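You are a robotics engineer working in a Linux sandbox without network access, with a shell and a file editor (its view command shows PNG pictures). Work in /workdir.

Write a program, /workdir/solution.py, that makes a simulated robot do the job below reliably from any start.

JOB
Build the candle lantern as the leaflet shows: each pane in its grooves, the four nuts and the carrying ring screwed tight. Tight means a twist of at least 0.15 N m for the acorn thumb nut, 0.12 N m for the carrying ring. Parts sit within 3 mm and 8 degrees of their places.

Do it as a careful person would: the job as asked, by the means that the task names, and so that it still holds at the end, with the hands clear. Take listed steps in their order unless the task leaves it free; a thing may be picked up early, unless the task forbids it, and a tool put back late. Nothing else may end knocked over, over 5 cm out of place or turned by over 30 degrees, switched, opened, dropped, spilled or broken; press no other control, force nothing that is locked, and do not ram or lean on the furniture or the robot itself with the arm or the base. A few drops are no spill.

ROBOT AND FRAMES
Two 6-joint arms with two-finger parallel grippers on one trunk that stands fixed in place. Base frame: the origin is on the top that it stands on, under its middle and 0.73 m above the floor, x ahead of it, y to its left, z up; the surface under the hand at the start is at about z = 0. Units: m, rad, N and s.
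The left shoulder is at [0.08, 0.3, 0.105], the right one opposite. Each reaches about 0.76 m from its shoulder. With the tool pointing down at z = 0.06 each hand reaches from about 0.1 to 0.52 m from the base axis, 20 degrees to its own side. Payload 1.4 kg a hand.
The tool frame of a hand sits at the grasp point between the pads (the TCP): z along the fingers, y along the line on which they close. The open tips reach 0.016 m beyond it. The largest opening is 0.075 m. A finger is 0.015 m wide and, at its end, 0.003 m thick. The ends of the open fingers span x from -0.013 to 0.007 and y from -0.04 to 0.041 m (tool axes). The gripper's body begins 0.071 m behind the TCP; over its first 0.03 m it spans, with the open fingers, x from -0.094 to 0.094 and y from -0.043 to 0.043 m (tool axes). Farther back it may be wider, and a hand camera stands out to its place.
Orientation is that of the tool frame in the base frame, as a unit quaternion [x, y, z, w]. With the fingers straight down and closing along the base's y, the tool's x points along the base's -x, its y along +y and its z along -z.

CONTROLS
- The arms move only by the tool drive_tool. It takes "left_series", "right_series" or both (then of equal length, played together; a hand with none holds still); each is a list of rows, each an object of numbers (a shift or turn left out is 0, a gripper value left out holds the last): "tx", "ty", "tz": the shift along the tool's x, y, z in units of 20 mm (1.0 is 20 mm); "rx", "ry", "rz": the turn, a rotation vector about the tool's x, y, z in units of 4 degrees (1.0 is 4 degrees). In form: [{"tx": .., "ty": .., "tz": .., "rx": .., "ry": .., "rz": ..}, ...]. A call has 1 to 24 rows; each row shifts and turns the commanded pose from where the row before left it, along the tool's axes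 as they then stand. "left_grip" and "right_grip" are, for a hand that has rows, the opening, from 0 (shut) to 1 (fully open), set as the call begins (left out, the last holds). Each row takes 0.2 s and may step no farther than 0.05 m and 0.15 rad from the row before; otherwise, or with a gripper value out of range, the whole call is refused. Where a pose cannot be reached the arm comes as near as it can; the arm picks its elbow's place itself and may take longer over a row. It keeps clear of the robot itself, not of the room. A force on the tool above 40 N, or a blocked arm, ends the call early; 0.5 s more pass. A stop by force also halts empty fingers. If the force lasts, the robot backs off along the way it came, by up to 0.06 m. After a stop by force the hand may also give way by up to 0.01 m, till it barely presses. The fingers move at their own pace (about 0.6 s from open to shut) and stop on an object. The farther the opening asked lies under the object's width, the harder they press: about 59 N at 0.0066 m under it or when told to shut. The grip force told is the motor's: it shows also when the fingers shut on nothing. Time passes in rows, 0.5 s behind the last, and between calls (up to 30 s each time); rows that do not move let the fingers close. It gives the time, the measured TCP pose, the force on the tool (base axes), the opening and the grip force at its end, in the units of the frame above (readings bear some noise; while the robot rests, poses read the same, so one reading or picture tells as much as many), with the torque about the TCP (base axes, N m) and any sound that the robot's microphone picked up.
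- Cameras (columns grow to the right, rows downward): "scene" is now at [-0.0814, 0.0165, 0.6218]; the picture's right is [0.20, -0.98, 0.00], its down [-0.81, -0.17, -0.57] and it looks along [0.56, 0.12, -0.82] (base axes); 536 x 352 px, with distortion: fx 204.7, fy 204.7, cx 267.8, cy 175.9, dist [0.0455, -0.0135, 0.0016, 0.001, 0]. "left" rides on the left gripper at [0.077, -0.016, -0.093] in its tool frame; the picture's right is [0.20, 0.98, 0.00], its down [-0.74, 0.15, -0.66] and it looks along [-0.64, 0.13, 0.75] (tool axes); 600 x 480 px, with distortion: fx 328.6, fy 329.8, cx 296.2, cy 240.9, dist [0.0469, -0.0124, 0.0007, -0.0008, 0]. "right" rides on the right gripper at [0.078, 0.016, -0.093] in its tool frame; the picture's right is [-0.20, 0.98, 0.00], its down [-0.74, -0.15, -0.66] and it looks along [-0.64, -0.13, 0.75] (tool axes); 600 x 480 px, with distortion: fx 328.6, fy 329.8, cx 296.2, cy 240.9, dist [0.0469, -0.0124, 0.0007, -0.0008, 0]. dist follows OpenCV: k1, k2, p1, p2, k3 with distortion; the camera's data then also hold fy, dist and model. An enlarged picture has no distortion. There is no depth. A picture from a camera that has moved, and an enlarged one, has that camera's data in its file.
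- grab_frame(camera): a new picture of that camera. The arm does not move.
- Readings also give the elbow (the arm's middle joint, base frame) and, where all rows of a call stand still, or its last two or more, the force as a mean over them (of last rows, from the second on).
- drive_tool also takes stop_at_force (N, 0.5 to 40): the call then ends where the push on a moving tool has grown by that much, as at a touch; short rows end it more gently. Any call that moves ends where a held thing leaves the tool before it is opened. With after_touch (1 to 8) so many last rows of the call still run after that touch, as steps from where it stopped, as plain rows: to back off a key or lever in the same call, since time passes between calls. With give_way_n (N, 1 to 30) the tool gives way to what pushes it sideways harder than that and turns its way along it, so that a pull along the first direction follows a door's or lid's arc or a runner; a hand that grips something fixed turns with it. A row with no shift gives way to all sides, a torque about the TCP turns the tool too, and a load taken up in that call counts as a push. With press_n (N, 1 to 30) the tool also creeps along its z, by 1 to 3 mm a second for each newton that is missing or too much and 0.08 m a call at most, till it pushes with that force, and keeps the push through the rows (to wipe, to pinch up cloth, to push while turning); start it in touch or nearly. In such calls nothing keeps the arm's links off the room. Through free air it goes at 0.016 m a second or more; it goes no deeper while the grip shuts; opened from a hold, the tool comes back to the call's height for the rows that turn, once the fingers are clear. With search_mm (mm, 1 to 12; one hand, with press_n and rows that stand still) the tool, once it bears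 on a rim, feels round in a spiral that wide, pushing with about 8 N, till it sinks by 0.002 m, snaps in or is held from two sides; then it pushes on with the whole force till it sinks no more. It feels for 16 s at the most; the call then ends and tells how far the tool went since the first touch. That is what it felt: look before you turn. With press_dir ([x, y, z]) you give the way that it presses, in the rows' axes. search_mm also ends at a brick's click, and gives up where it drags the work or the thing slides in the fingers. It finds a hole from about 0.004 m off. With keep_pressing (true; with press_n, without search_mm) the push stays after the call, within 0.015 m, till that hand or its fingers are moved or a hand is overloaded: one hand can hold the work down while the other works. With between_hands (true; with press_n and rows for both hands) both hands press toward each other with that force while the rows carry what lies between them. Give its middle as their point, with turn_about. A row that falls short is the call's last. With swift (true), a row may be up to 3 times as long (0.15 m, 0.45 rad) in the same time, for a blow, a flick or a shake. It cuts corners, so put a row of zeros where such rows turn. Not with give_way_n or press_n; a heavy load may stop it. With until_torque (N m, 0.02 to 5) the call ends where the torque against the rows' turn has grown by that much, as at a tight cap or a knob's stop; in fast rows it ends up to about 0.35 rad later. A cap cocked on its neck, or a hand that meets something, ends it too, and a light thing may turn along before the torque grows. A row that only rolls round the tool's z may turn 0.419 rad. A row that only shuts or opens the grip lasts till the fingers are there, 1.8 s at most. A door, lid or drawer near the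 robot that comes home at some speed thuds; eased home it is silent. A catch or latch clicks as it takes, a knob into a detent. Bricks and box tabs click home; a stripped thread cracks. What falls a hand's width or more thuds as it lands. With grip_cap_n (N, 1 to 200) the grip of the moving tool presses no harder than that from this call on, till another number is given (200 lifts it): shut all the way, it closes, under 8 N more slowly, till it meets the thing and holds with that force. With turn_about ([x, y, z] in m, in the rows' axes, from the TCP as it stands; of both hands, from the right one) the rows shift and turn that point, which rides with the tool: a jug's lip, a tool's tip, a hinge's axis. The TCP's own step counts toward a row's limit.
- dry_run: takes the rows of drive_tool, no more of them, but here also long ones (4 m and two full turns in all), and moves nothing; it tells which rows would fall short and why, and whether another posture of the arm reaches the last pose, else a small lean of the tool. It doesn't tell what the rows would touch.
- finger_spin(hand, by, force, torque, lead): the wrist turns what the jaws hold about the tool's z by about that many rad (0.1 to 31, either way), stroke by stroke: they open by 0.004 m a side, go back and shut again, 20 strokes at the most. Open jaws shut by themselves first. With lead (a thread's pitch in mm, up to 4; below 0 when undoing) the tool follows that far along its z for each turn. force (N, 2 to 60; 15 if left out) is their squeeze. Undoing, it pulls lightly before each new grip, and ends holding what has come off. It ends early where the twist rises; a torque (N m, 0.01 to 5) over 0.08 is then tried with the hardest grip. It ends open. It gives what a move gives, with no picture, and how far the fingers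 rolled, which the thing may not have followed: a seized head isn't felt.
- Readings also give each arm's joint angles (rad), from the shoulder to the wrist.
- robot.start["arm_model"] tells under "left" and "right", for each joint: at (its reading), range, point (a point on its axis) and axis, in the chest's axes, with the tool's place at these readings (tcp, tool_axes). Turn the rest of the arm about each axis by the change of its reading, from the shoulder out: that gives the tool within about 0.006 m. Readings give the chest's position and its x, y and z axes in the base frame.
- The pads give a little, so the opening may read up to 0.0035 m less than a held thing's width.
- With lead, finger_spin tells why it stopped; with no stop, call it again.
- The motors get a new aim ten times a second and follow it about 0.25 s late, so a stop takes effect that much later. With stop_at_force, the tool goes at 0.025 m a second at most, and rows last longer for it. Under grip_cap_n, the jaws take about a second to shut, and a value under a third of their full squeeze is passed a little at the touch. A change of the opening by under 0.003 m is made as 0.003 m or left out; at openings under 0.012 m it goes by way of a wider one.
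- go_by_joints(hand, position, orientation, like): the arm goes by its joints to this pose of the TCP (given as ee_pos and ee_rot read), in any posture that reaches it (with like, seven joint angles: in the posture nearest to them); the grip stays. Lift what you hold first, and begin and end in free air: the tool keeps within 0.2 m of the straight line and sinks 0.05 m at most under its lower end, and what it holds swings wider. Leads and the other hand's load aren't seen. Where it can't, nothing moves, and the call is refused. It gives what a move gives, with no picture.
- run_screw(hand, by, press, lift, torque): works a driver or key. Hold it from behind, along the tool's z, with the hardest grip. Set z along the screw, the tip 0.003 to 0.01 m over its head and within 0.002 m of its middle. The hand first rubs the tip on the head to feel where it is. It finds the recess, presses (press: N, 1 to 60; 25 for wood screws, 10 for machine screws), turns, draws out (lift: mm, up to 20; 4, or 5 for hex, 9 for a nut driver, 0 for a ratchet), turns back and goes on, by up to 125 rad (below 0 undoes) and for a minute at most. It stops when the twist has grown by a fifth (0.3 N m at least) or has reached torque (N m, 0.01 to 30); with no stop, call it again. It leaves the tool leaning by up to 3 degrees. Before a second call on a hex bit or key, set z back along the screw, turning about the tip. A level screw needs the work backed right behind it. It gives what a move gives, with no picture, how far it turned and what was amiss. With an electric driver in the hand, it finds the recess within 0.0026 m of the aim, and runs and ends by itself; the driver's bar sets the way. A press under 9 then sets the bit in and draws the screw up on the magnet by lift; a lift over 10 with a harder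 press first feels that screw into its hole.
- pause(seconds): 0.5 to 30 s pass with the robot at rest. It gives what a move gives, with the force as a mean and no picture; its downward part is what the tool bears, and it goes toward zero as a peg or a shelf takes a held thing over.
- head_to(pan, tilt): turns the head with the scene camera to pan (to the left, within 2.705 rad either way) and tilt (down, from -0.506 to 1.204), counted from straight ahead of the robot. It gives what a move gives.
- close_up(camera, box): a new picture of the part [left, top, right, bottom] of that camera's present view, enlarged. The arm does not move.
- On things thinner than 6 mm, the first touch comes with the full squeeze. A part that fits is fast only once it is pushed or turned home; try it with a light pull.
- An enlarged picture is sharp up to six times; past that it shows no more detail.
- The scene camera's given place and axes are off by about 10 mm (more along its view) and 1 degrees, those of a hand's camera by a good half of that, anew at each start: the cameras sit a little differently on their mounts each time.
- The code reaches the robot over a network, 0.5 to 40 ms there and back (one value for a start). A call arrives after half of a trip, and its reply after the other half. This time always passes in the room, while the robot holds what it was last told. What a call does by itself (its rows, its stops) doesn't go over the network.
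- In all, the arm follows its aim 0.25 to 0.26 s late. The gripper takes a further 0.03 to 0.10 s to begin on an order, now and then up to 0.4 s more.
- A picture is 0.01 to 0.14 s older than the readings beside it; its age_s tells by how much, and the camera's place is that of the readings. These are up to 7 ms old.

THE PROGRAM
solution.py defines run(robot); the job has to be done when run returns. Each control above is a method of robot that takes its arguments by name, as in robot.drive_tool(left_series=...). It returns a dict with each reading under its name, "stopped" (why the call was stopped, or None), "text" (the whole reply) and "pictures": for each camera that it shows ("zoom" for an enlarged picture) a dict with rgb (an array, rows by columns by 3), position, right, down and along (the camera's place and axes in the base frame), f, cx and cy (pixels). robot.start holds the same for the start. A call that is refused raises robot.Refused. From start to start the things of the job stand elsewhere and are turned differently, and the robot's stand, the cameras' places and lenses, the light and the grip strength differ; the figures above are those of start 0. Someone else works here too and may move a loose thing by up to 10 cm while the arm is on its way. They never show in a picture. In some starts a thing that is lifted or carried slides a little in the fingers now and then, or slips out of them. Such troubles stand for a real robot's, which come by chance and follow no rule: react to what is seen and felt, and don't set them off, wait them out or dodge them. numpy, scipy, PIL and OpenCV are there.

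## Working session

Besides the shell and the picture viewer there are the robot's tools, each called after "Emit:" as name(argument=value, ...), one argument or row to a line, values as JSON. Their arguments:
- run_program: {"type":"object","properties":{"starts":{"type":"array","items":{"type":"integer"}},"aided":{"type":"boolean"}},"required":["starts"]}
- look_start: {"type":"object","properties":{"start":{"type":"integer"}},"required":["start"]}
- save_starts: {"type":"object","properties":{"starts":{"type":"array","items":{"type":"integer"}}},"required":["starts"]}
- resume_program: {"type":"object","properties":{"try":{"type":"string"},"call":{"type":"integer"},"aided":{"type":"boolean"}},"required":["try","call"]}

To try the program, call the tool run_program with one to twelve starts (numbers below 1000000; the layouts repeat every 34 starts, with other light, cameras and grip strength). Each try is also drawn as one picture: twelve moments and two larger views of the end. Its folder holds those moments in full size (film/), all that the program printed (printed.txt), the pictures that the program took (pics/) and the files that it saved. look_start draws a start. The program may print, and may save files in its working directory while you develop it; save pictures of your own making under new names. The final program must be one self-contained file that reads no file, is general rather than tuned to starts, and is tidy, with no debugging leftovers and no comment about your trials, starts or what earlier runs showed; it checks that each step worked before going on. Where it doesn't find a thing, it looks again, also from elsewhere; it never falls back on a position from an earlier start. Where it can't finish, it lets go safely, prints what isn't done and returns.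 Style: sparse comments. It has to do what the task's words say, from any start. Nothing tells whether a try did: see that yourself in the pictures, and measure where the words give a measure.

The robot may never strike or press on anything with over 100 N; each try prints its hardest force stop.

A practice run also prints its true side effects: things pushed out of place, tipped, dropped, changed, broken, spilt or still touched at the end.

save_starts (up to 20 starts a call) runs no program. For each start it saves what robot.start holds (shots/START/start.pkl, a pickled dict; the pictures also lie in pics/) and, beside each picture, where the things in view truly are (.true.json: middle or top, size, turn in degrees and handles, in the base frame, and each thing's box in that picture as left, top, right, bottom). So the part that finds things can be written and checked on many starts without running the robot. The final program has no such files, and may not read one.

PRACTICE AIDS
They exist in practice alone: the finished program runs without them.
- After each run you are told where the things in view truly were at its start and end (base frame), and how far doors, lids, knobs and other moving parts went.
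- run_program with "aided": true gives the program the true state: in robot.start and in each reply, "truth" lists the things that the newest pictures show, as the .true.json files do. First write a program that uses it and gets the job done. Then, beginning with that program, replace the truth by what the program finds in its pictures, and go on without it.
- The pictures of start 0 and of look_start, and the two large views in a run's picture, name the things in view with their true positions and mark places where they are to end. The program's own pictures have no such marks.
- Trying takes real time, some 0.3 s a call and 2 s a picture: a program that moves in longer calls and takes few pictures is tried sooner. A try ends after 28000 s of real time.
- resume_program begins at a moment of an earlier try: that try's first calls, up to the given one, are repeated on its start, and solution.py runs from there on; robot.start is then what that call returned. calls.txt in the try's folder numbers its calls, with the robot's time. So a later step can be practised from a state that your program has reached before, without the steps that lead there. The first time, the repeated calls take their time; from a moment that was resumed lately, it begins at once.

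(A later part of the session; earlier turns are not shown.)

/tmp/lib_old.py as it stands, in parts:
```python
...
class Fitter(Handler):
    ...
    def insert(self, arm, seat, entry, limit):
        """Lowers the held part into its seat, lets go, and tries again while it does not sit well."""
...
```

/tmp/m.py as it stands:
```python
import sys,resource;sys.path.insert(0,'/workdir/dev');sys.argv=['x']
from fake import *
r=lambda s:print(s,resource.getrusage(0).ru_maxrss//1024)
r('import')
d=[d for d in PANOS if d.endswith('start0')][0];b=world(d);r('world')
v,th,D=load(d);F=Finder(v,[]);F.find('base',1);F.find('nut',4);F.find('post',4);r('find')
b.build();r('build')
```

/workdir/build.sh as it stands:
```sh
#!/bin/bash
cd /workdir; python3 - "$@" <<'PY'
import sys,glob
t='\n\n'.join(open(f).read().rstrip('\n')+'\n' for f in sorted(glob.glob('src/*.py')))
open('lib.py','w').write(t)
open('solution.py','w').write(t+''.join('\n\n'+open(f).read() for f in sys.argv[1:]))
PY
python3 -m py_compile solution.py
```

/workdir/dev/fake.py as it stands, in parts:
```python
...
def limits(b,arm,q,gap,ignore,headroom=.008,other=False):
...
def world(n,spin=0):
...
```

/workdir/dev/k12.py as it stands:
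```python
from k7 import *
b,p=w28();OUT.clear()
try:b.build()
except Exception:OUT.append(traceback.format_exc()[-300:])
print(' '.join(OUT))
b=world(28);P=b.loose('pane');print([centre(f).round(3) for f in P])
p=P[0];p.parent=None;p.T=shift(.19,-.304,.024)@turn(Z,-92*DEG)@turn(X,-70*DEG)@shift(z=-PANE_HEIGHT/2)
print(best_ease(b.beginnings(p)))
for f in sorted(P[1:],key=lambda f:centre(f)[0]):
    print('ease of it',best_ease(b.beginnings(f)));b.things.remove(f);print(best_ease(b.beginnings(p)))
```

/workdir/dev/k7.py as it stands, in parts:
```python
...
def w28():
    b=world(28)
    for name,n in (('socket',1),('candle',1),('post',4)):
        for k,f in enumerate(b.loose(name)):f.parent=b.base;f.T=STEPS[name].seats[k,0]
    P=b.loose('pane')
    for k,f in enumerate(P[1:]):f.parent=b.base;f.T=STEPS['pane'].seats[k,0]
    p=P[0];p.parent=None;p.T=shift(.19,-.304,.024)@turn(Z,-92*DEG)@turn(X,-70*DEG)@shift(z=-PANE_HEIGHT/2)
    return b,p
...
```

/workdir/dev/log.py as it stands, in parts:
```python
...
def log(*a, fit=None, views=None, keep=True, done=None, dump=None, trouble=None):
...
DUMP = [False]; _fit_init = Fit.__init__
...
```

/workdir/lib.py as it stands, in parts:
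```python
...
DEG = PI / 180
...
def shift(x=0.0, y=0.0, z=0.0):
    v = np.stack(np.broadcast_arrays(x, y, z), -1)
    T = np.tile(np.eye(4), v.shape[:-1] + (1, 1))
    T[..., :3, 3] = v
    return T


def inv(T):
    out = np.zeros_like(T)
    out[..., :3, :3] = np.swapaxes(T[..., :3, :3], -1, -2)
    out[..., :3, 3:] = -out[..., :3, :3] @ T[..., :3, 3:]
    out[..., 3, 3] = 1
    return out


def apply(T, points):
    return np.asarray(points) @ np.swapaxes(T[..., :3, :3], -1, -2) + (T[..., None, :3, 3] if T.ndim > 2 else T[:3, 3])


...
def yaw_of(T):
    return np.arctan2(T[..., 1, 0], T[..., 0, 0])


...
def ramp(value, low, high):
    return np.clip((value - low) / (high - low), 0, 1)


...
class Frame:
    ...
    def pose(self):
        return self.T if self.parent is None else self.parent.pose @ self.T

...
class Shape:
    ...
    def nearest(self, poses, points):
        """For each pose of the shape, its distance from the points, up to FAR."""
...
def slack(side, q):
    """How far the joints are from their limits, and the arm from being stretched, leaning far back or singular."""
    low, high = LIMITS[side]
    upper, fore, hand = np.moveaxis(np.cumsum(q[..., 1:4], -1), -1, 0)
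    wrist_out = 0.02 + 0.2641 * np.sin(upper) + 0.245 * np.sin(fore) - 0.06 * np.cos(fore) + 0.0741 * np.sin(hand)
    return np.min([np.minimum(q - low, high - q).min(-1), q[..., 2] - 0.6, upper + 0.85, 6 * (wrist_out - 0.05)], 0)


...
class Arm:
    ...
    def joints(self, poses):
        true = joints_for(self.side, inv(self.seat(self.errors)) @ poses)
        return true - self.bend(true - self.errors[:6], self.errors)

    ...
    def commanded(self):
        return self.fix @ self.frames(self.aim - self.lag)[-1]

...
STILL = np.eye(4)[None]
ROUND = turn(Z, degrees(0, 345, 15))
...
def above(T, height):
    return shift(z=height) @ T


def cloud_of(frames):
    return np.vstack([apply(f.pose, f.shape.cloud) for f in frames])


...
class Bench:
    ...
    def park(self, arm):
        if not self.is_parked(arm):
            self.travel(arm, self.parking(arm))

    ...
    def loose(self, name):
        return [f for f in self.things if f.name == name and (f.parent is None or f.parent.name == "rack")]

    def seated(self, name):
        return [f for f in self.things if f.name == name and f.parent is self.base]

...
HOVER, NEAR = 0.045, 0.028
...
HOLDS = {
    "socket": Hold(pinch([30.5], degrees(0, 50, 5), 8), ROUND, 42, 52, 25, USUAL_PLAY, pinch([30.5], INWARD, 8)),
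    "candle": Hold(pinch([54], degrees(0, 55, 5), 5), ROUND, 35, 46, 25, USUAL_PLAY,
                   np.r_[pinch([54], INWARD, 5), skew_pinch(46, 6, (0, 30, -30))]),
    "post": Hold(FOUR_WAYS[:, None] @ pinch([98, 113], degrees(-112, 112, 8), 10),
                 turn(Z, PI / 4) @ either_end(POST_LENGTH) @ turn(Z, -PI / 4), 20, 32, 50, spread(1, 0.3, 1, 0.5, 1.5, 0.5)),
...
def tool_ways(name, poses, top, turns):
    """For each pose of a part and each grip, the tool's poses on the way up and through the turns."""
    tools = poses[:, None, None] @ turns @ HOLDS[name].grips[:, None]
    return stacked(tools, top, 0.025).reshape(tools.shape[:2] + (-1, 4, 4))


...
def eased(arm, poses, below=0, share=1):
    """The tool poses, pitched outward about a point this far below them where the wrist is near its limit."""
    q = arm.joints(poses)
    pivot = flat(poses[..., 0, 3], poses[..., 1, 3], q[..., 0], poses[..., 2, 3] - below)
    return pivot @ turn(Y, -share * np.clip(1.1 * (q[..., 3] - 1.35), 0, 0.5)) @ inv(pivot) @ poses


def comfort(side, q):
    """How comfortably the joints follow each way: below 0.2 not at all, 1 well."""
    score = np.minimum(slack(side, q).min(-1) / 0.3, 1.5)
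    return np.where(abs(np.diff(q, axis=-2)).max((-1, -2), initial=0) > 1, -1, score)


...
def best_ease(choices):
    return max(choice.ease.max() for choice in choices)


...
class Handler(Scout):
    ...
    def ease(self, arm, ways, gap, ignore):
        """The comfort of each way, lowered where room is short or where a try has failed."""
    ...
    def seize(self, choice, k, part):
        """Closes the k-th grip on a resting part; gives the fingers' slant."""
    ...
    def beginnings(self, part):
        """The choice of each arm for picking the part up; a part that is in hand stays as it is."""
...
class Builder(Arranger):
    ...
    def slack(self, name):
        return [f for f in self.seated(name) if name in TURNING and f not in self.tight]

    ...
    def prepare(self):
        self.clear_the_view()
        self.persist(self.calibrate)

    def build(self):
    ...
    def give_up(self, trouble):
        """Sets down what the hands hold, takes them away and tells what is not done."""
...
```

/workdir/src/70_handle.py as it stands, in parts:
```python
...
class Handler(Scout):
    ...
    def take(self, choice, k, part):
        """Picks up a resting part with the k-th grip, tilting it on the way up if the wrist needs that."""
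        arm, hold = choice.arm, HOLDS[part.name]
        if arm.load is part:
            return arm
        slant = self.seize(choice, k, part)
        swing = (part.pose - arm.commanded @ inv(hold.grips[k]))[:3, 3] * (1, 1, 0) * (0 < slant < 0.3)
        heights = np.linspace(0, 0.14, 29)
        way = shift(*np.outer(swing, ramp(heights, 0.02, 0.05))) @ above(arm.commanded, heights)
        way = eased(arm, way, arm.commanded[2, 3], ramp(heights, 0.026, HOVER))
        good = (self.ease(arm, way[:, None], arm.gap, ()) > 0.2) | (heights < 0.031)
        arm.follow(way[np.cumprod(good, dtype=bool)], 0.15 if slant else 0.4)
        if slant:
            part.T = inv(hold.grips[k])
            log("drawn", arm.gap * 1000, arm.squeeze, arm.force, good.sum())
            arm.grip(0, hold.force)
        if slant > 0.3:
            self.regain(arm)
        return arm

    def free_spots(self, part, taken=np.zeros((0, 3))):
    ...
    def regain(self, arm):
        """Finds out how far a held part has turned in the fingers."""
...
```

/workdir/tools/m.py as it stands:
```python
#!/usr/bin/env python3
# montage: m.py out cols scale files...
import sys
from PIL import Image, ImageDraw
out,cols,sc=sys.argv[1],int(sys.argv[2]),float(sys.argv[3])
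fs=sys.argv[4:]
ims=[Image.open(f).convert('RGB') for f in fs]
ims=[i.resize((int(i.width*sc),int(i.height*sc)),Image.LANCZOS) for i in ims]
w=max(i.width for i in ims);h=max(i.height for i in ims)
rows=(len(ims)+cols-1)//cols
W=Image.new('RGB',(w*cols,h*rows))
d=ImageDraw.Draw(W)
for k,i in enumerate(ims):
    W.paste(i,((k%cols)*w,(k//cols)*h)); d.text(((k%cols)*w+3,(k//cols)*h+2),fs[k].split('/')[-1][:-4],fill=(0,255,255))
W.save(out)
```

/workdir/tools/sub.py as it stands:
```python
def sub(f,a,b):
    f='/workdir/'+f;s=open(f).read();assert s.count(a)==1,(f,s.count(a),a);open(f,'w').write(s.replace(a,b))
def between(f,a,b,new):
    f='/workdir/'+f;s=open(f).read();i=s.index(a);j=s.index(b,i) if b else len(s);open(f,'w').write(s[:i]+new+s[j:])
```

```bash
cd /workdir; for s in 27 61; do echo == $s; sed -n '/calibrated/,$p' runs/050_start$s/log.txt | grep -v "rack seen\|room\|near grip" | cut -c1-190; done
```

```text
== 27
[95 c69 287s cpu30] calibrated [1.22 1.35 3.54 2.28 1.11 1.74 2.84 2.45 1.94 2.47 1.1  1.52 2.1  1.83 1.12 1.93 3.2  3.46 2.44 1.57 1.5  2.63] [0.09 0.12] 26.943 [('pane', array([ 0.25, -0.0
[96 c69 287s cpu30] rake 11 [0.   0.   0.   0.   0.   0.   0.   0.   0.95 1.07 0.82 0.94 0.54 0.66 0.14 0.53]
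[97 c72 303s cpu30] locate post 0.962 [-0.   -2.04 -0.78 -0.27  0.    0.01] [-0.49 -1.2  -0.6   0.42  0.1  -0.04]
[101 c77 310s cpu30] locate post 0.929 [ 0.    0.05  0.22 -0.24  0.02  0.01] [ 0.14 -0.68  0.86  0.04  0.15  0.13]
[107 c81 315s cpu30] at grip [-0.61  0.54 -0.04 -0.06 -0.04 -0.1 ]
[108 c84 326s cpu30] TROUBLE the post is out of reach
[109 c93 342s cpu31] base False 0.654 [ 0.05  0.02 -0.    0.01 -0.02  0.04]
[142 c93 349s cpu38] survey {'roof': 1, 'pane': 4, 'post': 4, 'socket': 1, 'candle': 1, 'ring': 1, 'nut': 4}
[143 c93 349s cpu38] rake 5 [0.   0.   1.   1.17 1.18 1.18 1.15 1.15 1.1  1.09 0.82 0.94 0.54 0.66 0.14 0.53]
[144 c96 365s cpu38] locate post 0.853 [-0.   -2.01  0.66 -0.19  0.    0.01] [ 0.43 -0.73 -1.5   0.46  0.27  0.06]
[146 c98 369s cpu38] locate post 0.871 [ 0.    0.39 -0.78 -0.13  0.02  0.02] [-0.5  -0.27  1.19  0.17  0.17  0.07]
[150 c100 371s cpu38] at grip [-0.45  0.7  -1.2  -0.01  0.06 -0.  ]
[151 c102 378s cpu38] TROUBLE the post is out of reach
[152 c111 398s cpu38] base False 0.662 [ 0.01  0.01 -0.    0.01 -0.02  0.01]
[183 c111 405s cpu45] survey {'roof': 1, 'pane': 4, 'post': 4, 'socket': 1, 'candle': 1, 'ring': 1, 'nut': 4}
[184 c111 405s cpu45] rake 5 [0.4  0.87 0.6  1.2  0.6  1.18 0.6  1.15 0.6  1.09 0.82 0.94 0.54 0.66 0.14 0.53]
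[185 c114 419s cpu46] locate post 0.915 [-0.01 -1.18 -0.58 -0.25 -0.   -0.02] [ 0.36 -1.6  -6.4   0.65 -0.1  -0.03]
[187 c116 421s cpu46] locate post 0.919 [-0.01  0.6  -0.95  0.06  0.   -0.02] [ 0.61 -1.17 -2.1   0.18 -0.09  0.04]
[192 c120 426s cpu46] at grip [ 0.87  0.01 -2.12  0.07  0.18 -0.13]
[193 c122 431s cpu46] TROUBLE the post is out of reach
[194 c130 445s cpu46] base False 0.671 [ 0.01  0.01 -0.    0.01 -0.02 -0.01]
[226 c130 452s cpu53] survey {'roof': 1, 'pane': 4, 'post': 4, 'socket': 1, 'candle': 1, 'ring': 1, 'nut': 4}
[227 c130 452s cpu53] ease now 0.308 [0.55 0.44 0.01]
[228 c130 452s cpu53] done far_post so0 ca0 po0 pa0 ro0 nu0 ri0
[229 c130 453s cpu54] site 0 [0.09 0.12] 26.981
[230 c130 453s cpu54] drag [0.23 0.2 ] -15.117 ['nut'] right 0.114
[232 c130 453s cpu54] relocate post 1 [0.35 0.37]
[233 c133 467s cpu54] locate post 0.854 [ 0.06 -0.   -1.56  0.02 -0.33 -0.01] [ 0.08  0.02 -2.15  0.49  0.68 -0.26]
[235 c135 470s cpu54] locate post 0.89 [ 0.57  0.   -0.34  0.   -0.11 -0.01] [ 0.3   0.37  0.14  0.08  0.05 -0.07]
[239 c137 473s cpu54] at grip [-0.62 -0.79 -0.79  0.09 -0.05 -0.22]
[240 c138 475s cpu54] gripped post 19.8 55.0 0.0 [-0.6  0.6  1.1]
[246 c147 497s cpu55] relocate post 0.4 None
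[250 c147 498s cpu55] relocate nut 1 [0.35 0.04]
[251 c149 503s cpu55] locate nut 0.897 [ 0.3   0.25 -0.   -0.    0.01 -0.  ] [ 0.07 -0.16 -0.69 -0.03 -0.5   0.01]
[253 c151 505s cpu55] locate nut 0.914 [ 0.39 -0.05  0.   -0.    0.02  0.  ] [ 0.33  0.03  0.46 -0.04 -0.22  0.01]
[258 c154 508s cpu55] at grip [-0.22 -0.28 -0.67 -0.14  0.2   0.11]
[259 c155 510s cpu55] gripped nut 21.1 31.7 0.0 [-0.4  0.3  0.9]
[267 c163 532s cpu56] relocate socket 1 [0.42 0.44]
[268 c165 537s cpu56] locate socket 0.95 [ 0.94 -0.41  0.    0.   -0.   -0.35] [ 0.58  0.26 -0.27  0.04  0.27 -0.06]
[270 c167 540s cpu57] locate socket 0.952 [-0.05  0.06  0.01  0.   -0.01  0.02] [ 1.02 -0.03  1.09  0.01  0.1  -0.  ]
[275 c170 543s cpu57] at grip [ 0.56 -0.17 -0.1   0.26  0.3  -0.13]
[276 c171 545s cpu57] gripped socket 41.4 22.8 0.0 [1.3 0.  0.4]
   !! 172 drive_tool stopped in row 7 (left hand): the held thing left the tool; the commanded pose is now the measured one []
[277 c172 548s cpu57] TROUBLE the socket slipped out of the fingers
[278 c182 564s cpu57] base False 0.652 [-0.01 -0.   -0.    0.   -0.02 -0.01]
[317 c182 572s cpu65] survey {'roof': 1, 'pane': 4, 'post': 4, 'socket': 1, 'candle': 1, 'ring': 1, 'nut': 4}
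[318 c182 572s cpu65] site 0 [0.09 0.12] 26.972
[319 c182 572s cpu65] drag [0.26 0.2 ] -21.631 [] right 0.114
[323 c182 572s cpu65] relocate post 0.396 None
[330 c182 574s cpu67] relocate nut 1 [ 0.4  -0.01]
[331 c185 587s cpu67] locate nut 0.933 [0.64 0.12 0.   0.   0.   0.7 ] [ 0.54 -0.08  0.01  0.19 -0.07 -0.11]
[333 c187 589s cpu67] locate nut 0.96 [-0.27 -0.05 -0.    0.   -0.   -0.14] [-0.18  0.03  0.05  0.03  0.01 -0.03]
[337 c188 590s cpu67] at grip [-0.5  -0.08 -0.3  -0.11  0.09 -0.02]
[338 c189 592s cpu67] gripped nut 21.1 30.7 0.0 [ 0.4 -1.  -0.9]
   !! 190 drive_tool stopped in row 5 (left hand): the held thing left the tool; the commanded pose is now the measured one []
TROUBLE the nut slipped out of the fingers
== 61
[94 c70 277s cpu30] calibrated [1.86 1.09 2.08 1.37 2.8  1.29 2.01 1.71 2.67 2.63 1.19 1.57 1.65 1.98 1.81 2.35 1.6  1.64 2.21 1.31 2.14 1.58] [0.09 0.12] 27.33 [('pane', array([0.18, 0.02, 
[95 c70 277s cpu30] rake 11 [0.   0.   0.   0.   0.   0.   0.   0.   0.92 1.07 0.82 0.94 0.54 0.66 0.14 0.53]
[96 c73 295s cpu30] locate post 0.933 [-0.   -1.36 -0.51 -0.11 -0.    0.01] [-0.32 -0.35 -0.94  0.29  0.03 -0.05]
[98 c75 298s cpu30] locate post 0.932 [ 0.   -0.19 -1.07 -0.06  0.02  0.01] [-0.69 -0.81  0.78  0.14  0.16  0.1 ]
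[105 c81 306s cpu30] at grip [-0.45 -0.24  1.08 -0.03  0.21 -0.04]
[106 c84 317s cpu30] TROUBLE the post is out of reach
[107 c93 332s cpu31] base False 0.692 [-0.03 -0.03  0.    0.02 -0.03  0.07]
[139 c93 339s cpu38] survey {'roof': 1, 'pane': 4, 'post': 4, 'socket': 1, 'candle': 1, 'ring': 1, 'nut': 3}
[140 c93 339s cpu38] rake 5 [0.   0.38 1.03 1.19 1.18 1.18 1.15 1.15 1.1  1.09 0.82 0.94 0.54 0.66 0.14 0.53]
[141 c96 355s cpu38] locate post 0.891 [-0.   -1.01  0.34 -0.11 -0.    0.02] [ 0.22  0.12 -1.86  1.21  0.08 -0.  ]
[143 c98 358s cpu38] locate post 0.817 [ 0.01  0.26 -1.52 -0.05  0.04  0.07] [-0.99 -0.48  1.48  0.8   0.32  0.13]
[148 c101 362s cpu38] at grip [-0.11 -0.33  0.62  0.04  0.29 -0.11]
[149 c103 369s cpu38] TROUBLE the post is out of reach
[150 c112 386s cpu39] base False 0.612 [ 0.37  2.    0.    0.02  0.   -1.75]
[151 c112 390s cpu43] base True 0.698 [ 0.06  0.07  0.    0.02 -0.03 -0.03]
[183 c112 397s cpu50] survey {'roof': 1, 'pane': 4, 'post': 4, 'socket': 1, 'candle': 1, 'ring': 1, 'nut': 3}
[184 c112 397s cpu50] rake 5 [0.46 1.08 0.6  1.2  0.6  1.18 0.6  1.15 0.6  1.09 0.82 0.94 0.54 0.66 0.14 0.53]
[185 c115 417s cpu50] locate post 0.925 [-0.01 -1.17 -0.71 -0.29 -0.01 -0.02] [ 0.46 -1.23 -5.47  0.6   0.08 -0.1 ]
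[187 c117 420s cpu50] locate post 0.866 [-0.01  0.51 -0.32  0.13 -0.01 -0.02] [ 0.2  -1.21 -2.37  0.18 -0.04  0.03]
[193 c122 425s cpu50] at grip [-0.17 -0.55 -1.14  0.15 -0.04  0.01]
[194 c124 431s cpu50] TROUBLE the post is out of reach
[195 c132 446s cpu51] base False 0.716 [-0.04 -0.04  0.    0.01 -0.03 -0.  ]
[227 c132 453s cpu58] survey {'roof': 1, 'pane': 4, 'post': 4, 'socket': 1, 'candle': 1, 'ring': 1, 'nut': 3}
[228 c132 453s cpu58] ease now 0.534 [0.55 0.43 0.01]
[229 c132 453s cpu58] done far_post so0 ca0 po0 pa0 ro0 nu0 ri0
[230 c132 453s cpu58] site 0 [0.09 0.12] 27.369
[231 c132 454s cpu59] drag [0.25 0.2 ] -18.201 ['nut'] right 0.114
[235 c132 454s cpu59] relocate post 0.694 None
[240 c132 454s cpu59] relocate nut 1 [0.35 0.04]
[241 c135 469s cpu60] locate nut 0.907 [ 0.86  0.72 -0.    0.    0.01  0.27] [ 0.42 -0.46 -1.46  0.04 -0.66  0.01]
[243 c137 472s cpu60] locate nut 0.898 [ 0.02 -0.06  0.   -0.01  0.01  0.  ] [ 0.05  0.04  0.43 -0.08 -0.14  0.01]
[248 c139 474s cpu60] at grip [ 0.07 -0.78 -0.13  0.09  0.16 -0.03]
[249 c140 476s cpu60] gripped nut 20.9 32.6 0.0 [-0.2 -0.6  1.2]
[256 c148 494s cpu60] relocate socket 1 [ 0.2  -0.21]
[257 c150 499s cpu60] locate socket 0.049 [ 2.44 -0.45 -0.    0.01  0.    0.  ] [ 0.08  0.28 -2.14  0.36 -0.07 -0.36]
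[258 c150 499s cpu60] TROUBLE the socket is not where it was
[259 c159 513s cpu61] base False 0.707 [ 0.05  0.02  0.    0.01 -0.03  0.04]
[298 c159 522s cpu69] survey {'roof': 1, 'pane': 4, 'post': 4, 'socket': 0, 'candle': 1, 'ring': 1, 'nut': 3}
[299 c159 522s cpu69] site 0 [0.09 0.12] 27.412
[300 c159 522s cpu69] drag [0.25 0.21] -16.187 [] right 0.114
[302 c159 522s cpu69] relocate post 0.95 None
[305 c159 522s cpu69] relocate post 0.692 None
[313 c162 541s cpu71] locate base 0.722 [ 0.37  0.44 -0.   -0.    0.01  0.84] [ 0.26  0.15 -0.21  0.27 -0.39 -0.22]
[316 c165 545s cpu71] locate base 0.698 [-0.49 -0.6   0.   -0.   -0.01 -0.24] [-0.37 -0.2   0.27 -0.06 -0.03  0.07]
[322 c169 549s cpu71] at grip [ 0.39  0.66 -0.43 -0.04  0.03  0.15]
[323 c172 569s cpu71] dragged [-7.3 -8.9  1.7] [ 5.24  9.98 -4.33 -2.06  1.63 -1.25]
[324 c184 586s cpu72] base False 0.228 [ 0.21  1.08 -0.    0.01  0.01  1.45]
[325 c184 590s cpu76] base True 0.758 [ -8.41  20.    -0.     0.01  -0.01 -13.8 ]
[362 c184 597s cpu83] survey {'roof': 1, 'pane': 4, 'post': 4, 'socket': 0, 'candle': 1, 'ring': 1, 'nut': 3}
[363 c184 597s cpu83] site 0 [0.23 0.22] -27.847
[364 c184 598s cpu84] drag [0.3  0.11] 49.06 ['nut'] right 0.114
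[368 c184 598s cpu84] relocate post 0.695 None
[373 c184 598s cpu84] relocate nut 1 [ 0.27 -0.18]
[374 c187 615s cpu85] locate nut 0.905 [ 1.1  -0.03 -0.    0.    0.02 -0.  ] [ 0.35  0.01 -1.39  0.18 -0.77 -0.05]
[377 c190 618s cpu85] locate nut 0.902 [ 0.43  0.63  0.    0.    0.01 -0.01] [ 0.45 -0.4   0.61  0.06 -0.09 -0.02]
[382 c193 621s cpu85] at grip [ 0.61 -0.48  0.43  0.03  0.11 -0.03]
[383 c194 622s cpu85] gripped nut 20.9 31.9 0.0 [ 0.2 -0.5  0.5]
[389 c203 643s cpu85] locate base 0.887 [ 0.16 -0.06  0.    0.   -0.    0.1 ] [ 0.1   0.1   0.11 -0.11  0.08  0.07]
[391 c205 645s cpu85] locate base 0.855 [ 1.61  0.35  0.   -0.01  0.   -0.31] [ 0.77  0.79 -0.13 -0.1   0.01  0.01]
[396 c209 649s cpu86] at grip [-0.65  2.09  0.29 -0.14  0.06 -0.02]
[397 c213 674s cpu86] dragged [-5.   1.5 -1.4] [-0.44 -0.77  2.13 -0.13 -0.52 -0.14]
[398 c225 689s cpu86] base False 0.834 [-6.72  5.99 -0.01  0.01 -0.03  7.6 ]
[437 c225 697s cpu94] survey {'roof': 1, 'pane': 4, 'post': 4, 'socket': 0, 'candle': 1, 'ring': 1, 'nut': 4}
[438 c225 697s cpu94] site 0.815 [0.3  0.11] 56.662
[439 c225 697s cpu94] done place_base so0 ca0 po0 pa0 ro0 nu0 ri0
```

```bash
cd /workdir; cat > dev/k13.py <<'E'
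from fake import *
b=world(27);s=b.loose('socket')[0]
for x in (.70,.72,.73,.74,.75,.77):
    s.T=shift(x,.246);print(x,round(best_ease(b.beginnings(s)),2),end='; ')
    poses=s.pose@ROUND;W=tool_ways('socket',poses,HOVER,STILL).reshape(-1,3,4,4);q=b.left.joints(W);c=comfort(1,q);k=c.argmax();print(c[k].round(2),q[k,0].round(2),q[k,-1].round(2),limits(b,b.left,q[k],.052,[s]))
E
python3 dev/k13.py; python3 tools/m.py /tmp/a.png 1 1 runs/050_start62/L0146* runs/050_start62/L0147* runs/050_start28/L0147*
```

```text
0.7 0.57; 0.97 [-0.1   0.93  1.04  0.31 -0.08 -0.06] [-0.1   0.91  0.89  0.47 -0.08 -0.06] h-post-4 h-nut+6
0.72 0.0; 0.0 [-0.1   1.05  0.81  0.41 -0.07 -0.06] [-0.1   1.07  0.6   0.6  -0.07 -0.06] h-post-2
0.73 0.0; -1.2 [-0.08  1.33  0.24  1.58 -0.   -0.08] [-0.08  1.27  0.24  1.64 -0.   -0.08] f-post+1 f-nut-5 f-table-18
0.74 0.0; -1.2 [-0.07  1.33  0.24  1.57 -0.   -0.07] [-0.07  1.27  0.24  1.63 -0.   -0.07] f-post-1 f-nut-6 f-table-20
0.75 0.0; -1.2 [-0.07  1.33  0.24  1.57 -0.   -0.07] [-0.07  1.27  0.24  1.63 -0.   -0.07] f-post-1 f-nut-5 f-table-21
0.77 0.0; -1.2 [-0.07  1.34  0.24  1.56 -0.   -0.07] [-0.07  1.28  0.24  1.62 -0.   -0.07] f-post-5 f-nut-6 f-table-25
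```

View /tmp/a.png

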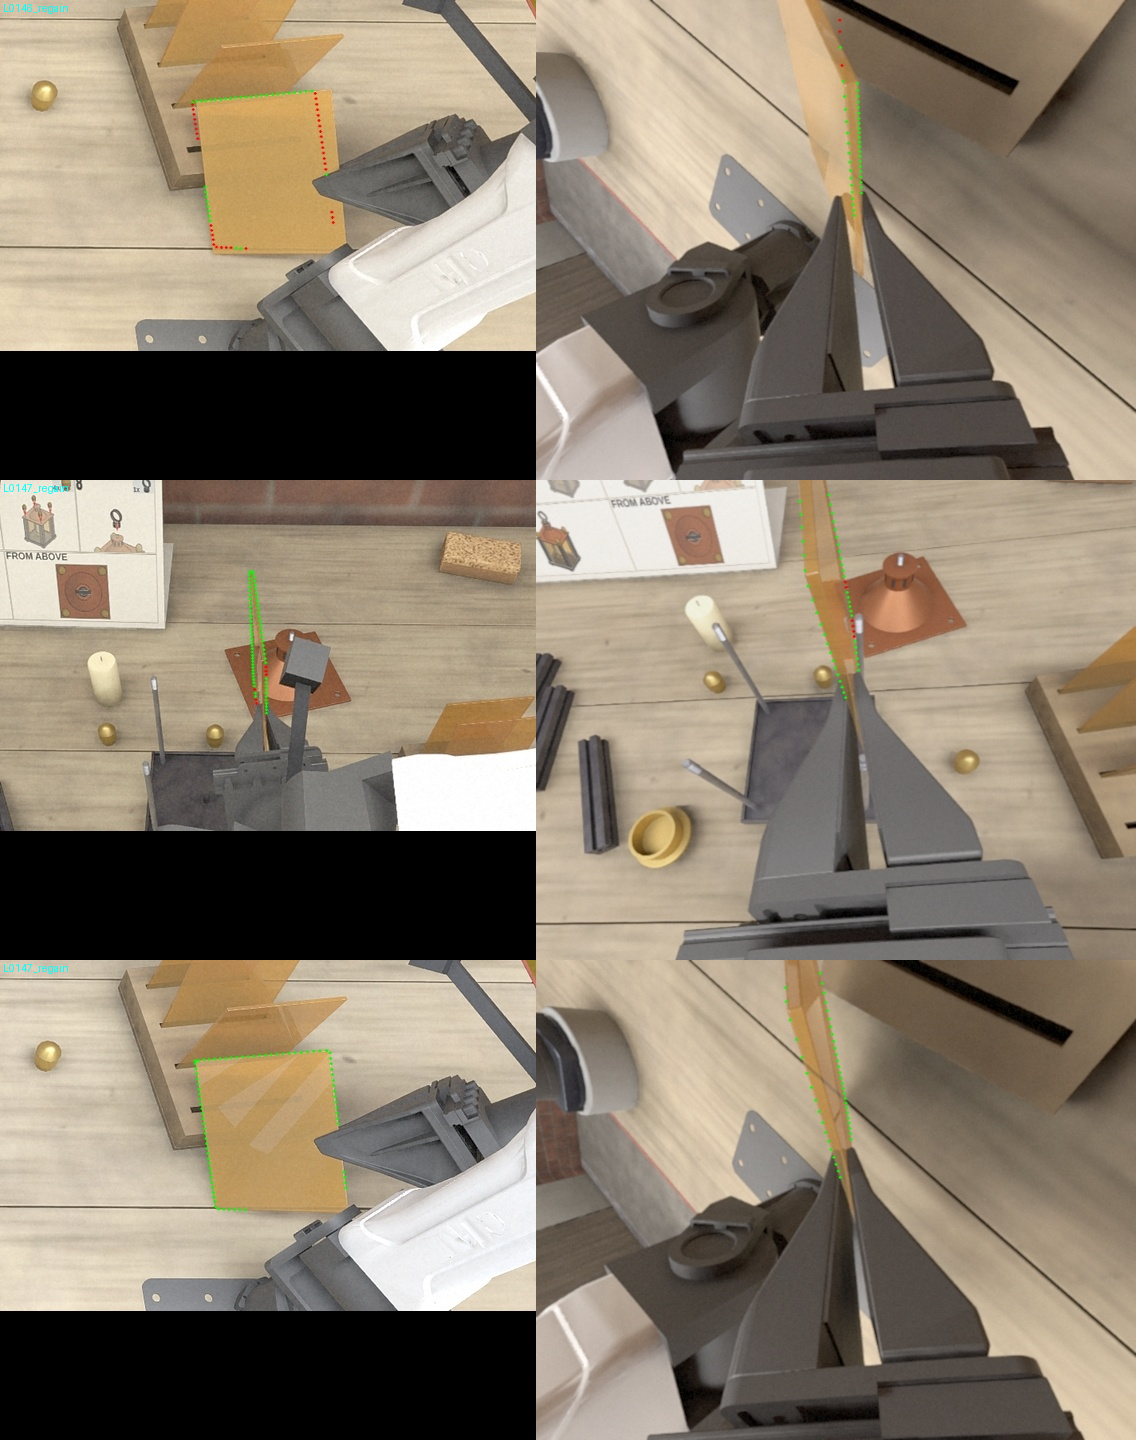

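```bash
cd /workdir; cat > dev/k14.py <<'E'
from k7 import *
b,p=w28();hold=HOLDS['pane']
c=b.beginnings(p)[1];k=c.ease.argmax();arm=c.arm
b.seize(c,k,p);p.T=inv(hold.grips[k])
heights=np.linspace(0,.14,29);way=above(arm.commanded,heights);way=eased(arm,way,arm.commanded[2,3],ramp(heights,.026,HOVER))
q=arm.joints(way)
for h,qq,w in list(zip(heights,q,way))[::2]:
    P=apply(w@inv(hold.grips[k]),p.shape.corners);print(round(h,3),qq.round(2),slack(-1,qq).round(2),w[:3,3].round(3),'low',P[:,2].min().round(3),limits(b,arm,qq[None],.003,[p]))
E
python3 dev/k14.py; grep -n "^ *7[6-9]\|^ *8[01]" runs/050_start62/calls.txt | cut -c1-260
```

```text
0.0 [-1.04  0.21  2.35  1.29 -0.24  1.39] 0.24 [ 0.184 -0.35   0.026] low -0.057 
0.01 [-1.04  0.18  2.34  1.34 -0.24  1.39] 0.2 [ 0.184 -0.35   0.036] low -0.047 
0.02 [-1.04  0.15  2.32  1.38 -0.24  1.39] 0.15 [ 0.184 -0.35   0.046] low -0.037 
0.03 [-1.04  0.11  2.31  1.42 -0.24  1.39] 0.12 [ 0.184 -0.349  0.056] low -0.028 
0.04 [-1.04 -0.    2.33  1.43 -0.24  1.39] 0.1 [ 0.182 -0.348  0.066] low -0.024 
0.05 [-1.04 -0.11  2.34  1.45 -0.24  1.39] 0.09 [ 0.181 -0.346  0.076] low -0.019 
0.06 [-1.04 -0.18  2.33  1.47 -0.24  1.39] 0.06 [ 0.181 -0.345  0.085] low -0.011 
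0.07 [-1.04 -0.24  2.31  1.5  -0.24  1.39] 0.03 [ 0.18  -0.344  0.095] low -0.004 
0.08 [-1.04 -0.3   2.3   1.53 -0.24  1.39] 0.01 [ 0.18  -0.343  0.105] low 0.004 
0.09 [-1.04 -0.35  2.28  1.56 -0.24  1.39] -0.02 [ 0.179 -0.342  0.114] low 0.012 
0.1 [-1.04 -0.4   2.26  1.58 -0.24  1.39] -0.05 [ 0.178 -0.341  0.124] low 0.02 
0.11 [-1.04 -0.45  2.23  1.61 -0.24  1.39] -0.07 [ 0.178 -0.34   0.133] low 0.028 
0.12 [-1.04 -0.48  2.2   1.63 -0.24  1.39] -0.1 [ 0.177 -0.339  0.143] low 0.037 
0.13 [-1.04 -0.48  2.16  1.67 -0.24  1.39] -0.13 [ 0.177 -0.339  0.153] low 0.047 
0.14 [-1.04 -0.47  2.12  1.71 -0.24  1.39] -0.17 [ 0.177 -0.339  0.163] low 0.057 
76:76 132.7 s drive_tool
77:77 134.4 s drive_tool
78:78 138.3 s drive_tool
79:79 139.2 s drive_tool
80:80 139.2 s close_up
81:81 139.3 s grab_frame
```

```bash
cd /workdir; cat > dev/k14.py <<'E'
from k7 import *
b,p=w28();hold=HOLDS['pane']
c=b.beginnings(p)[1];k=c.ease.argmax();arm=c.arm
b.seize(c,k,p);p.T=inv(hold.grips[k])
for n in (2,3):
  heights=np.linspace(0,.14,29);way=above(arm.commanded,heights)
  for _ in range(n):way=eased(arm,way,arm.commanded[2,3],ramp(heights,.026,HOVER))
  q=arm.joints(way)
  for h,qq,w in list(zip(heights,q,way))[4::3]:
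    T=w@inv(hold.grips[k]);P=apply(T,p.shape.corners);print(round(h,3),qq.round(2),slack(-1,qq).round(2),w[:3,3].round(3),'low',P[P[:,2].argmin()].round(3),P[:,0].max().round(3),limits(b,arm,qq[None],.003,[p]),p.shape.nearest(T[None],cloud_of(b.loose('rack')+[arm.pedestal])).round(3))
E
python3 dev/k14.py
```

```text
0.02 [-1.04  0.15  2.32  1.38 -0.24  1.39] 0.15 [ 0.184 -0.35   0.046] low [ 0.168 -0.279 -0.037] 0.264  [-0.001]
0.035 [-1.04  0.02  2.33  1.41 -0.24  1.39] 0.12 [ 0.183 -0.348  0.061] low [ 0.171 -0.284 -0.028] 0.263  [-0.001]
0.05 [-1.04 -0.23  2.38  1.41 -0.24  1.39] 0.12 [ 0.18  -0.343  0.075] low [ 0.178 -0.295 -0.024] 0.262  [-0.001]
0.065 [-1.04 -0.38  2.38  1.44 -0.24  1.39] 0.09 [ 0.178 -0.341  0.09 ] low [ 0.183 -0.303 -0.014] 0.261  [-0.001]
0.08 [-1.04 -0.51  2.37  1.48 -0.24  1.39] 0.06 [ 0.177 -0.338  0.104] low [ 0.187 -0.311 -0.002] 0.261  [0.001]
0.095 [-1.04 -0.63  2.35  1.5  -0.24  1.39] 0.03 [ 0.176 -0.336  0.118] low [ 0.192 -0.319  0.01 ] 0.261  [0.001]
0.11 [-1.04 -0.74  2.32  1.53 -0.24  1.39] 0.01 [ 0.174 -0.333  0.132] low [ 0.195 -0.325  0.024] 0.261  [0.007]
0.125 [-1.04 -0.81  2.28  1.55 -0.24  1.39] -0.02 [ 0.173 -0.332  0.146] low [ 0.198 -0.331  0.039] 0.261  [0.012]
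0.14 [-1.04 -0.85  2.23  1.58 -0.24  1.39] -0.04 [ 0.172 -0.33   0.161] low [ 0.201 -0.335  0.054] 0.261  [0.023]
0.02 [-1.04  0.15  2.32  1.38 -0.24  1.39] 0.15 [ 0.184 -0.35   0.046] low [ 0.168 -0.279 -0.037] 0.264  [-0.001]
0.035 [-1.04 -0.02  2.35  1.4  -0.24  1.39] 0.14 [ 0.182 -0.347  0.061] low [ 0.172 -0.285 -0.03 ] 0.263  [-0.001]
0.05 [-1.04 -0.3   2.41  1.39 -0.24  1.39] 0.14 [ 0.179 -0.342  0.075] low [ 0.181 -0.3   -0.027] 0.261  [-0.001]
0.065 [-1.04 -0.49  2.42  1.42 -0.24  1.39] 0.12 [ 0.177 -0.338  0.09 ] low [ 0.187 -0.31  -0.016] 0.261  [-0.]
0.08 [-1.04 -0.67  2.41  1.45 -0.24  1.39] 0.09 [ 0.175 -0.335  0.104] low [ 0.193 -0.321 -0.004] 0.261  [0.001]
0.095 [-1.04 -0.82  2.4   1.47 -0.24  1.39] 0.03 [ 0.173 -0.332  0.118] low [ 0.197 -0.329  0.01 ] 0.26  [0.001]
0.11 [-1.04 -0.95  2.38  1.49 -0.24  1.39] -0.1 [ 0.172 -0.329  0.132] low [ 0.203 -0.338  0.026] 0.261  [0.003]
0.125 [-1.04 -1.05  2.35  1.5  -0.24  1.39] -0.2 [ 0.17  -0.327  0.146] low [ 0.207 -0.346  0.044] 0.261 L1-mast+5 L2-mast-5 [0.014]
0.14 [-1.04 -1.11  2.31  1.51 -0.24  1.39] -0.26 [ 0.169 -0.325  0.16 ] low [ 0.211 -0.352  0.062] 0.261 L1-mast-1 L2-mast-18 [0.025]
```

```bash
cd /workdir; for r in runs/048_* runs/046_* ; do echo $r $(tail -1 $r/log.txt | cut -c1-60) $(ls $r/pics/*.png | wc -l); done; for r in runs/050_*; do echo $r $(tail -1 $r/log.txt | cut -c1-40) $(stat -c %y $r/log.txt | cut -c12-19) $(stat -c %y $r/film.png | cut -c12-19); done
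```

```text
runs/048_start102 [1026 c1393 5299s cpu156] done park so1 ca1 po4 pa4 ro1 nu4 369
runs/048_start103 [961 c1286 5113s cpu161] done park so1 ca1 po4 pa4 ro1 nu4 r 335
runs/048_start104 [881 c1204 4857s cpu126] done park so1 ca1 po4 pa4 ro1 nu4 r 309
runs/048_start105 [1021 c1381 5472s cpu133] done park so1 ca1 po4 pa4 ro1 nu4 351
runs/048_start107 [894 c1264 4837s cpu108] done park so1 ca1 po4 pa4 ro1 nu4 r 330
runs/048_start108 [1053 c1379 5417s cpu178] done park so1 ca1 po4 pa4 ro1 nu4 397
runs/048_start109 [1043 c1353 5010s cpu135] done park so1 ca1 po4 pa4 ro1 nu4 377
runs/048_start110 [913 c1264 4962s cpu110] done park so1 ca1 po4 pa4 ro1 nu4 r 321
runs/048_start111 [975 c1296 5205s cpu140] done park so1 ca1 po4 pa4 ro1 nu4 r 345
runs/048_start113 [912 c1212 5064s cpu105] done park so1 ca1 po4 pa4 ro1 nu4 r 316
runs/048_start114 [839 c1217 4802s cpu93] done park so1 ca1 po4 pa4 ro1 nu4 ri 313
runs/048_start115 [862 c1186 4930s cpu106] done park so1 ca1 po4 pa4 ro1 nu4 r 310
runs/046_start10 !! 9 drive_tool None ['right hand out of reach, approache 4
runs/046_start24 [102 c96 329s cpu37] locate pane 0.414 [ 1.23 -4.67 -0. 48
runs/046_start25 [108 c96 300s cpu38] locate pane 0.241 [-2. -9.77 0. 6 49
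runs/046_start31 [0.9 0.55 0.63 0.55 0.59 0.55 0.64 0.23 0.47 0.9 ]] [ 0.21 53
runs/050_start14 [182 c136 463s cpu36] done hard_pane so0 18:11:20 00:00:00
runs/050_start16 [183 c116 454s cpu40] done hard_pane so0 18:10:11 00:00:00
runs/050_start17 [170 c116 487s cpu42] done hard_pane so0 18:10:35 00:00:00
runs/050_start18 [179 c118 409s cpu40] done hard_pane so0 18:10:23 00:00:00
runs/050_start19 [99 c79 354s cpu31] done hard_pane so0 c 18:08:24 00:00:00
runs/050_start22 [165 c118 421s cpu37] done hard_pane so0 18:10:35 00:00:00
runs/050_start23 [101 c79 305s cpu27] done hard_pane so0 18:09:37 00:00:00
runs/050_start26 [102 c81 355s cpu31] done hard_pane so0 18:08:24 00:00:00
runs/050_start27 TROUBLE the nut slipped out of the finge 18:14:26 00:00:00
runs/050_start28 [197 c112 429s cpu43] done hard_pane so0 18:11:49 00:00:00
runs/050_start61 [439 c225 697s cpu94] done place_base so 18:16:12 00:00:00
runs/050_start62 [148 c86 337s cpu30] done hard_pane so0 18:09:16 00:00:00
```

```bash
cd /workdir; python3 - <<'E'
import sys;sys.path.insert(0,'tools')
from sub import *
sub('src/70_handle.py','''        if slant > 0.3:
            self.regain(arm)
''','''        if slant > 0.3:
            self.park(arm)
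            self.regain(arm)
''')
E
cat > dev/r7.py <<'E'
@guarded
def run(robot):
    DUMP[0] = False; BAD[0] = 14
    b = Builder(robot)
    persist = b.persist
    def cut(action, *a):
        if b.seated("roof") or time.time() - T0 > 2700: raise SystemError("enough %d" % robot.n)
        persist(action, *a)
    Builder.persist = lambda s, *a: cut(*a)
    try:
        b.prepare()
        log("calibrated", b.base.T[:2, 3], yaw_of(b.base.T) / DEG)
        DUMP[0] = True
        b.build()
    except SystemError as e:
        print(e)
    except b.troubles as trouble:
        b.give_up(trouble)
E
./build.sh; timeout 200 python3 dev/k12.py | head -1; mkdir -p bak/051; cp src/*.py bak/051/; ./build.sh dev/log.py dev/r7.py; python3 -c "import solution"
```

```text
paL0.0>0.4 /40 roL1.1 nuL1.1 s145 nuR1.1 s140 nuL1.1 s135 nuL0.0 (mv nut 1.1) nuR1.1 s135 riR1.1 s115
```

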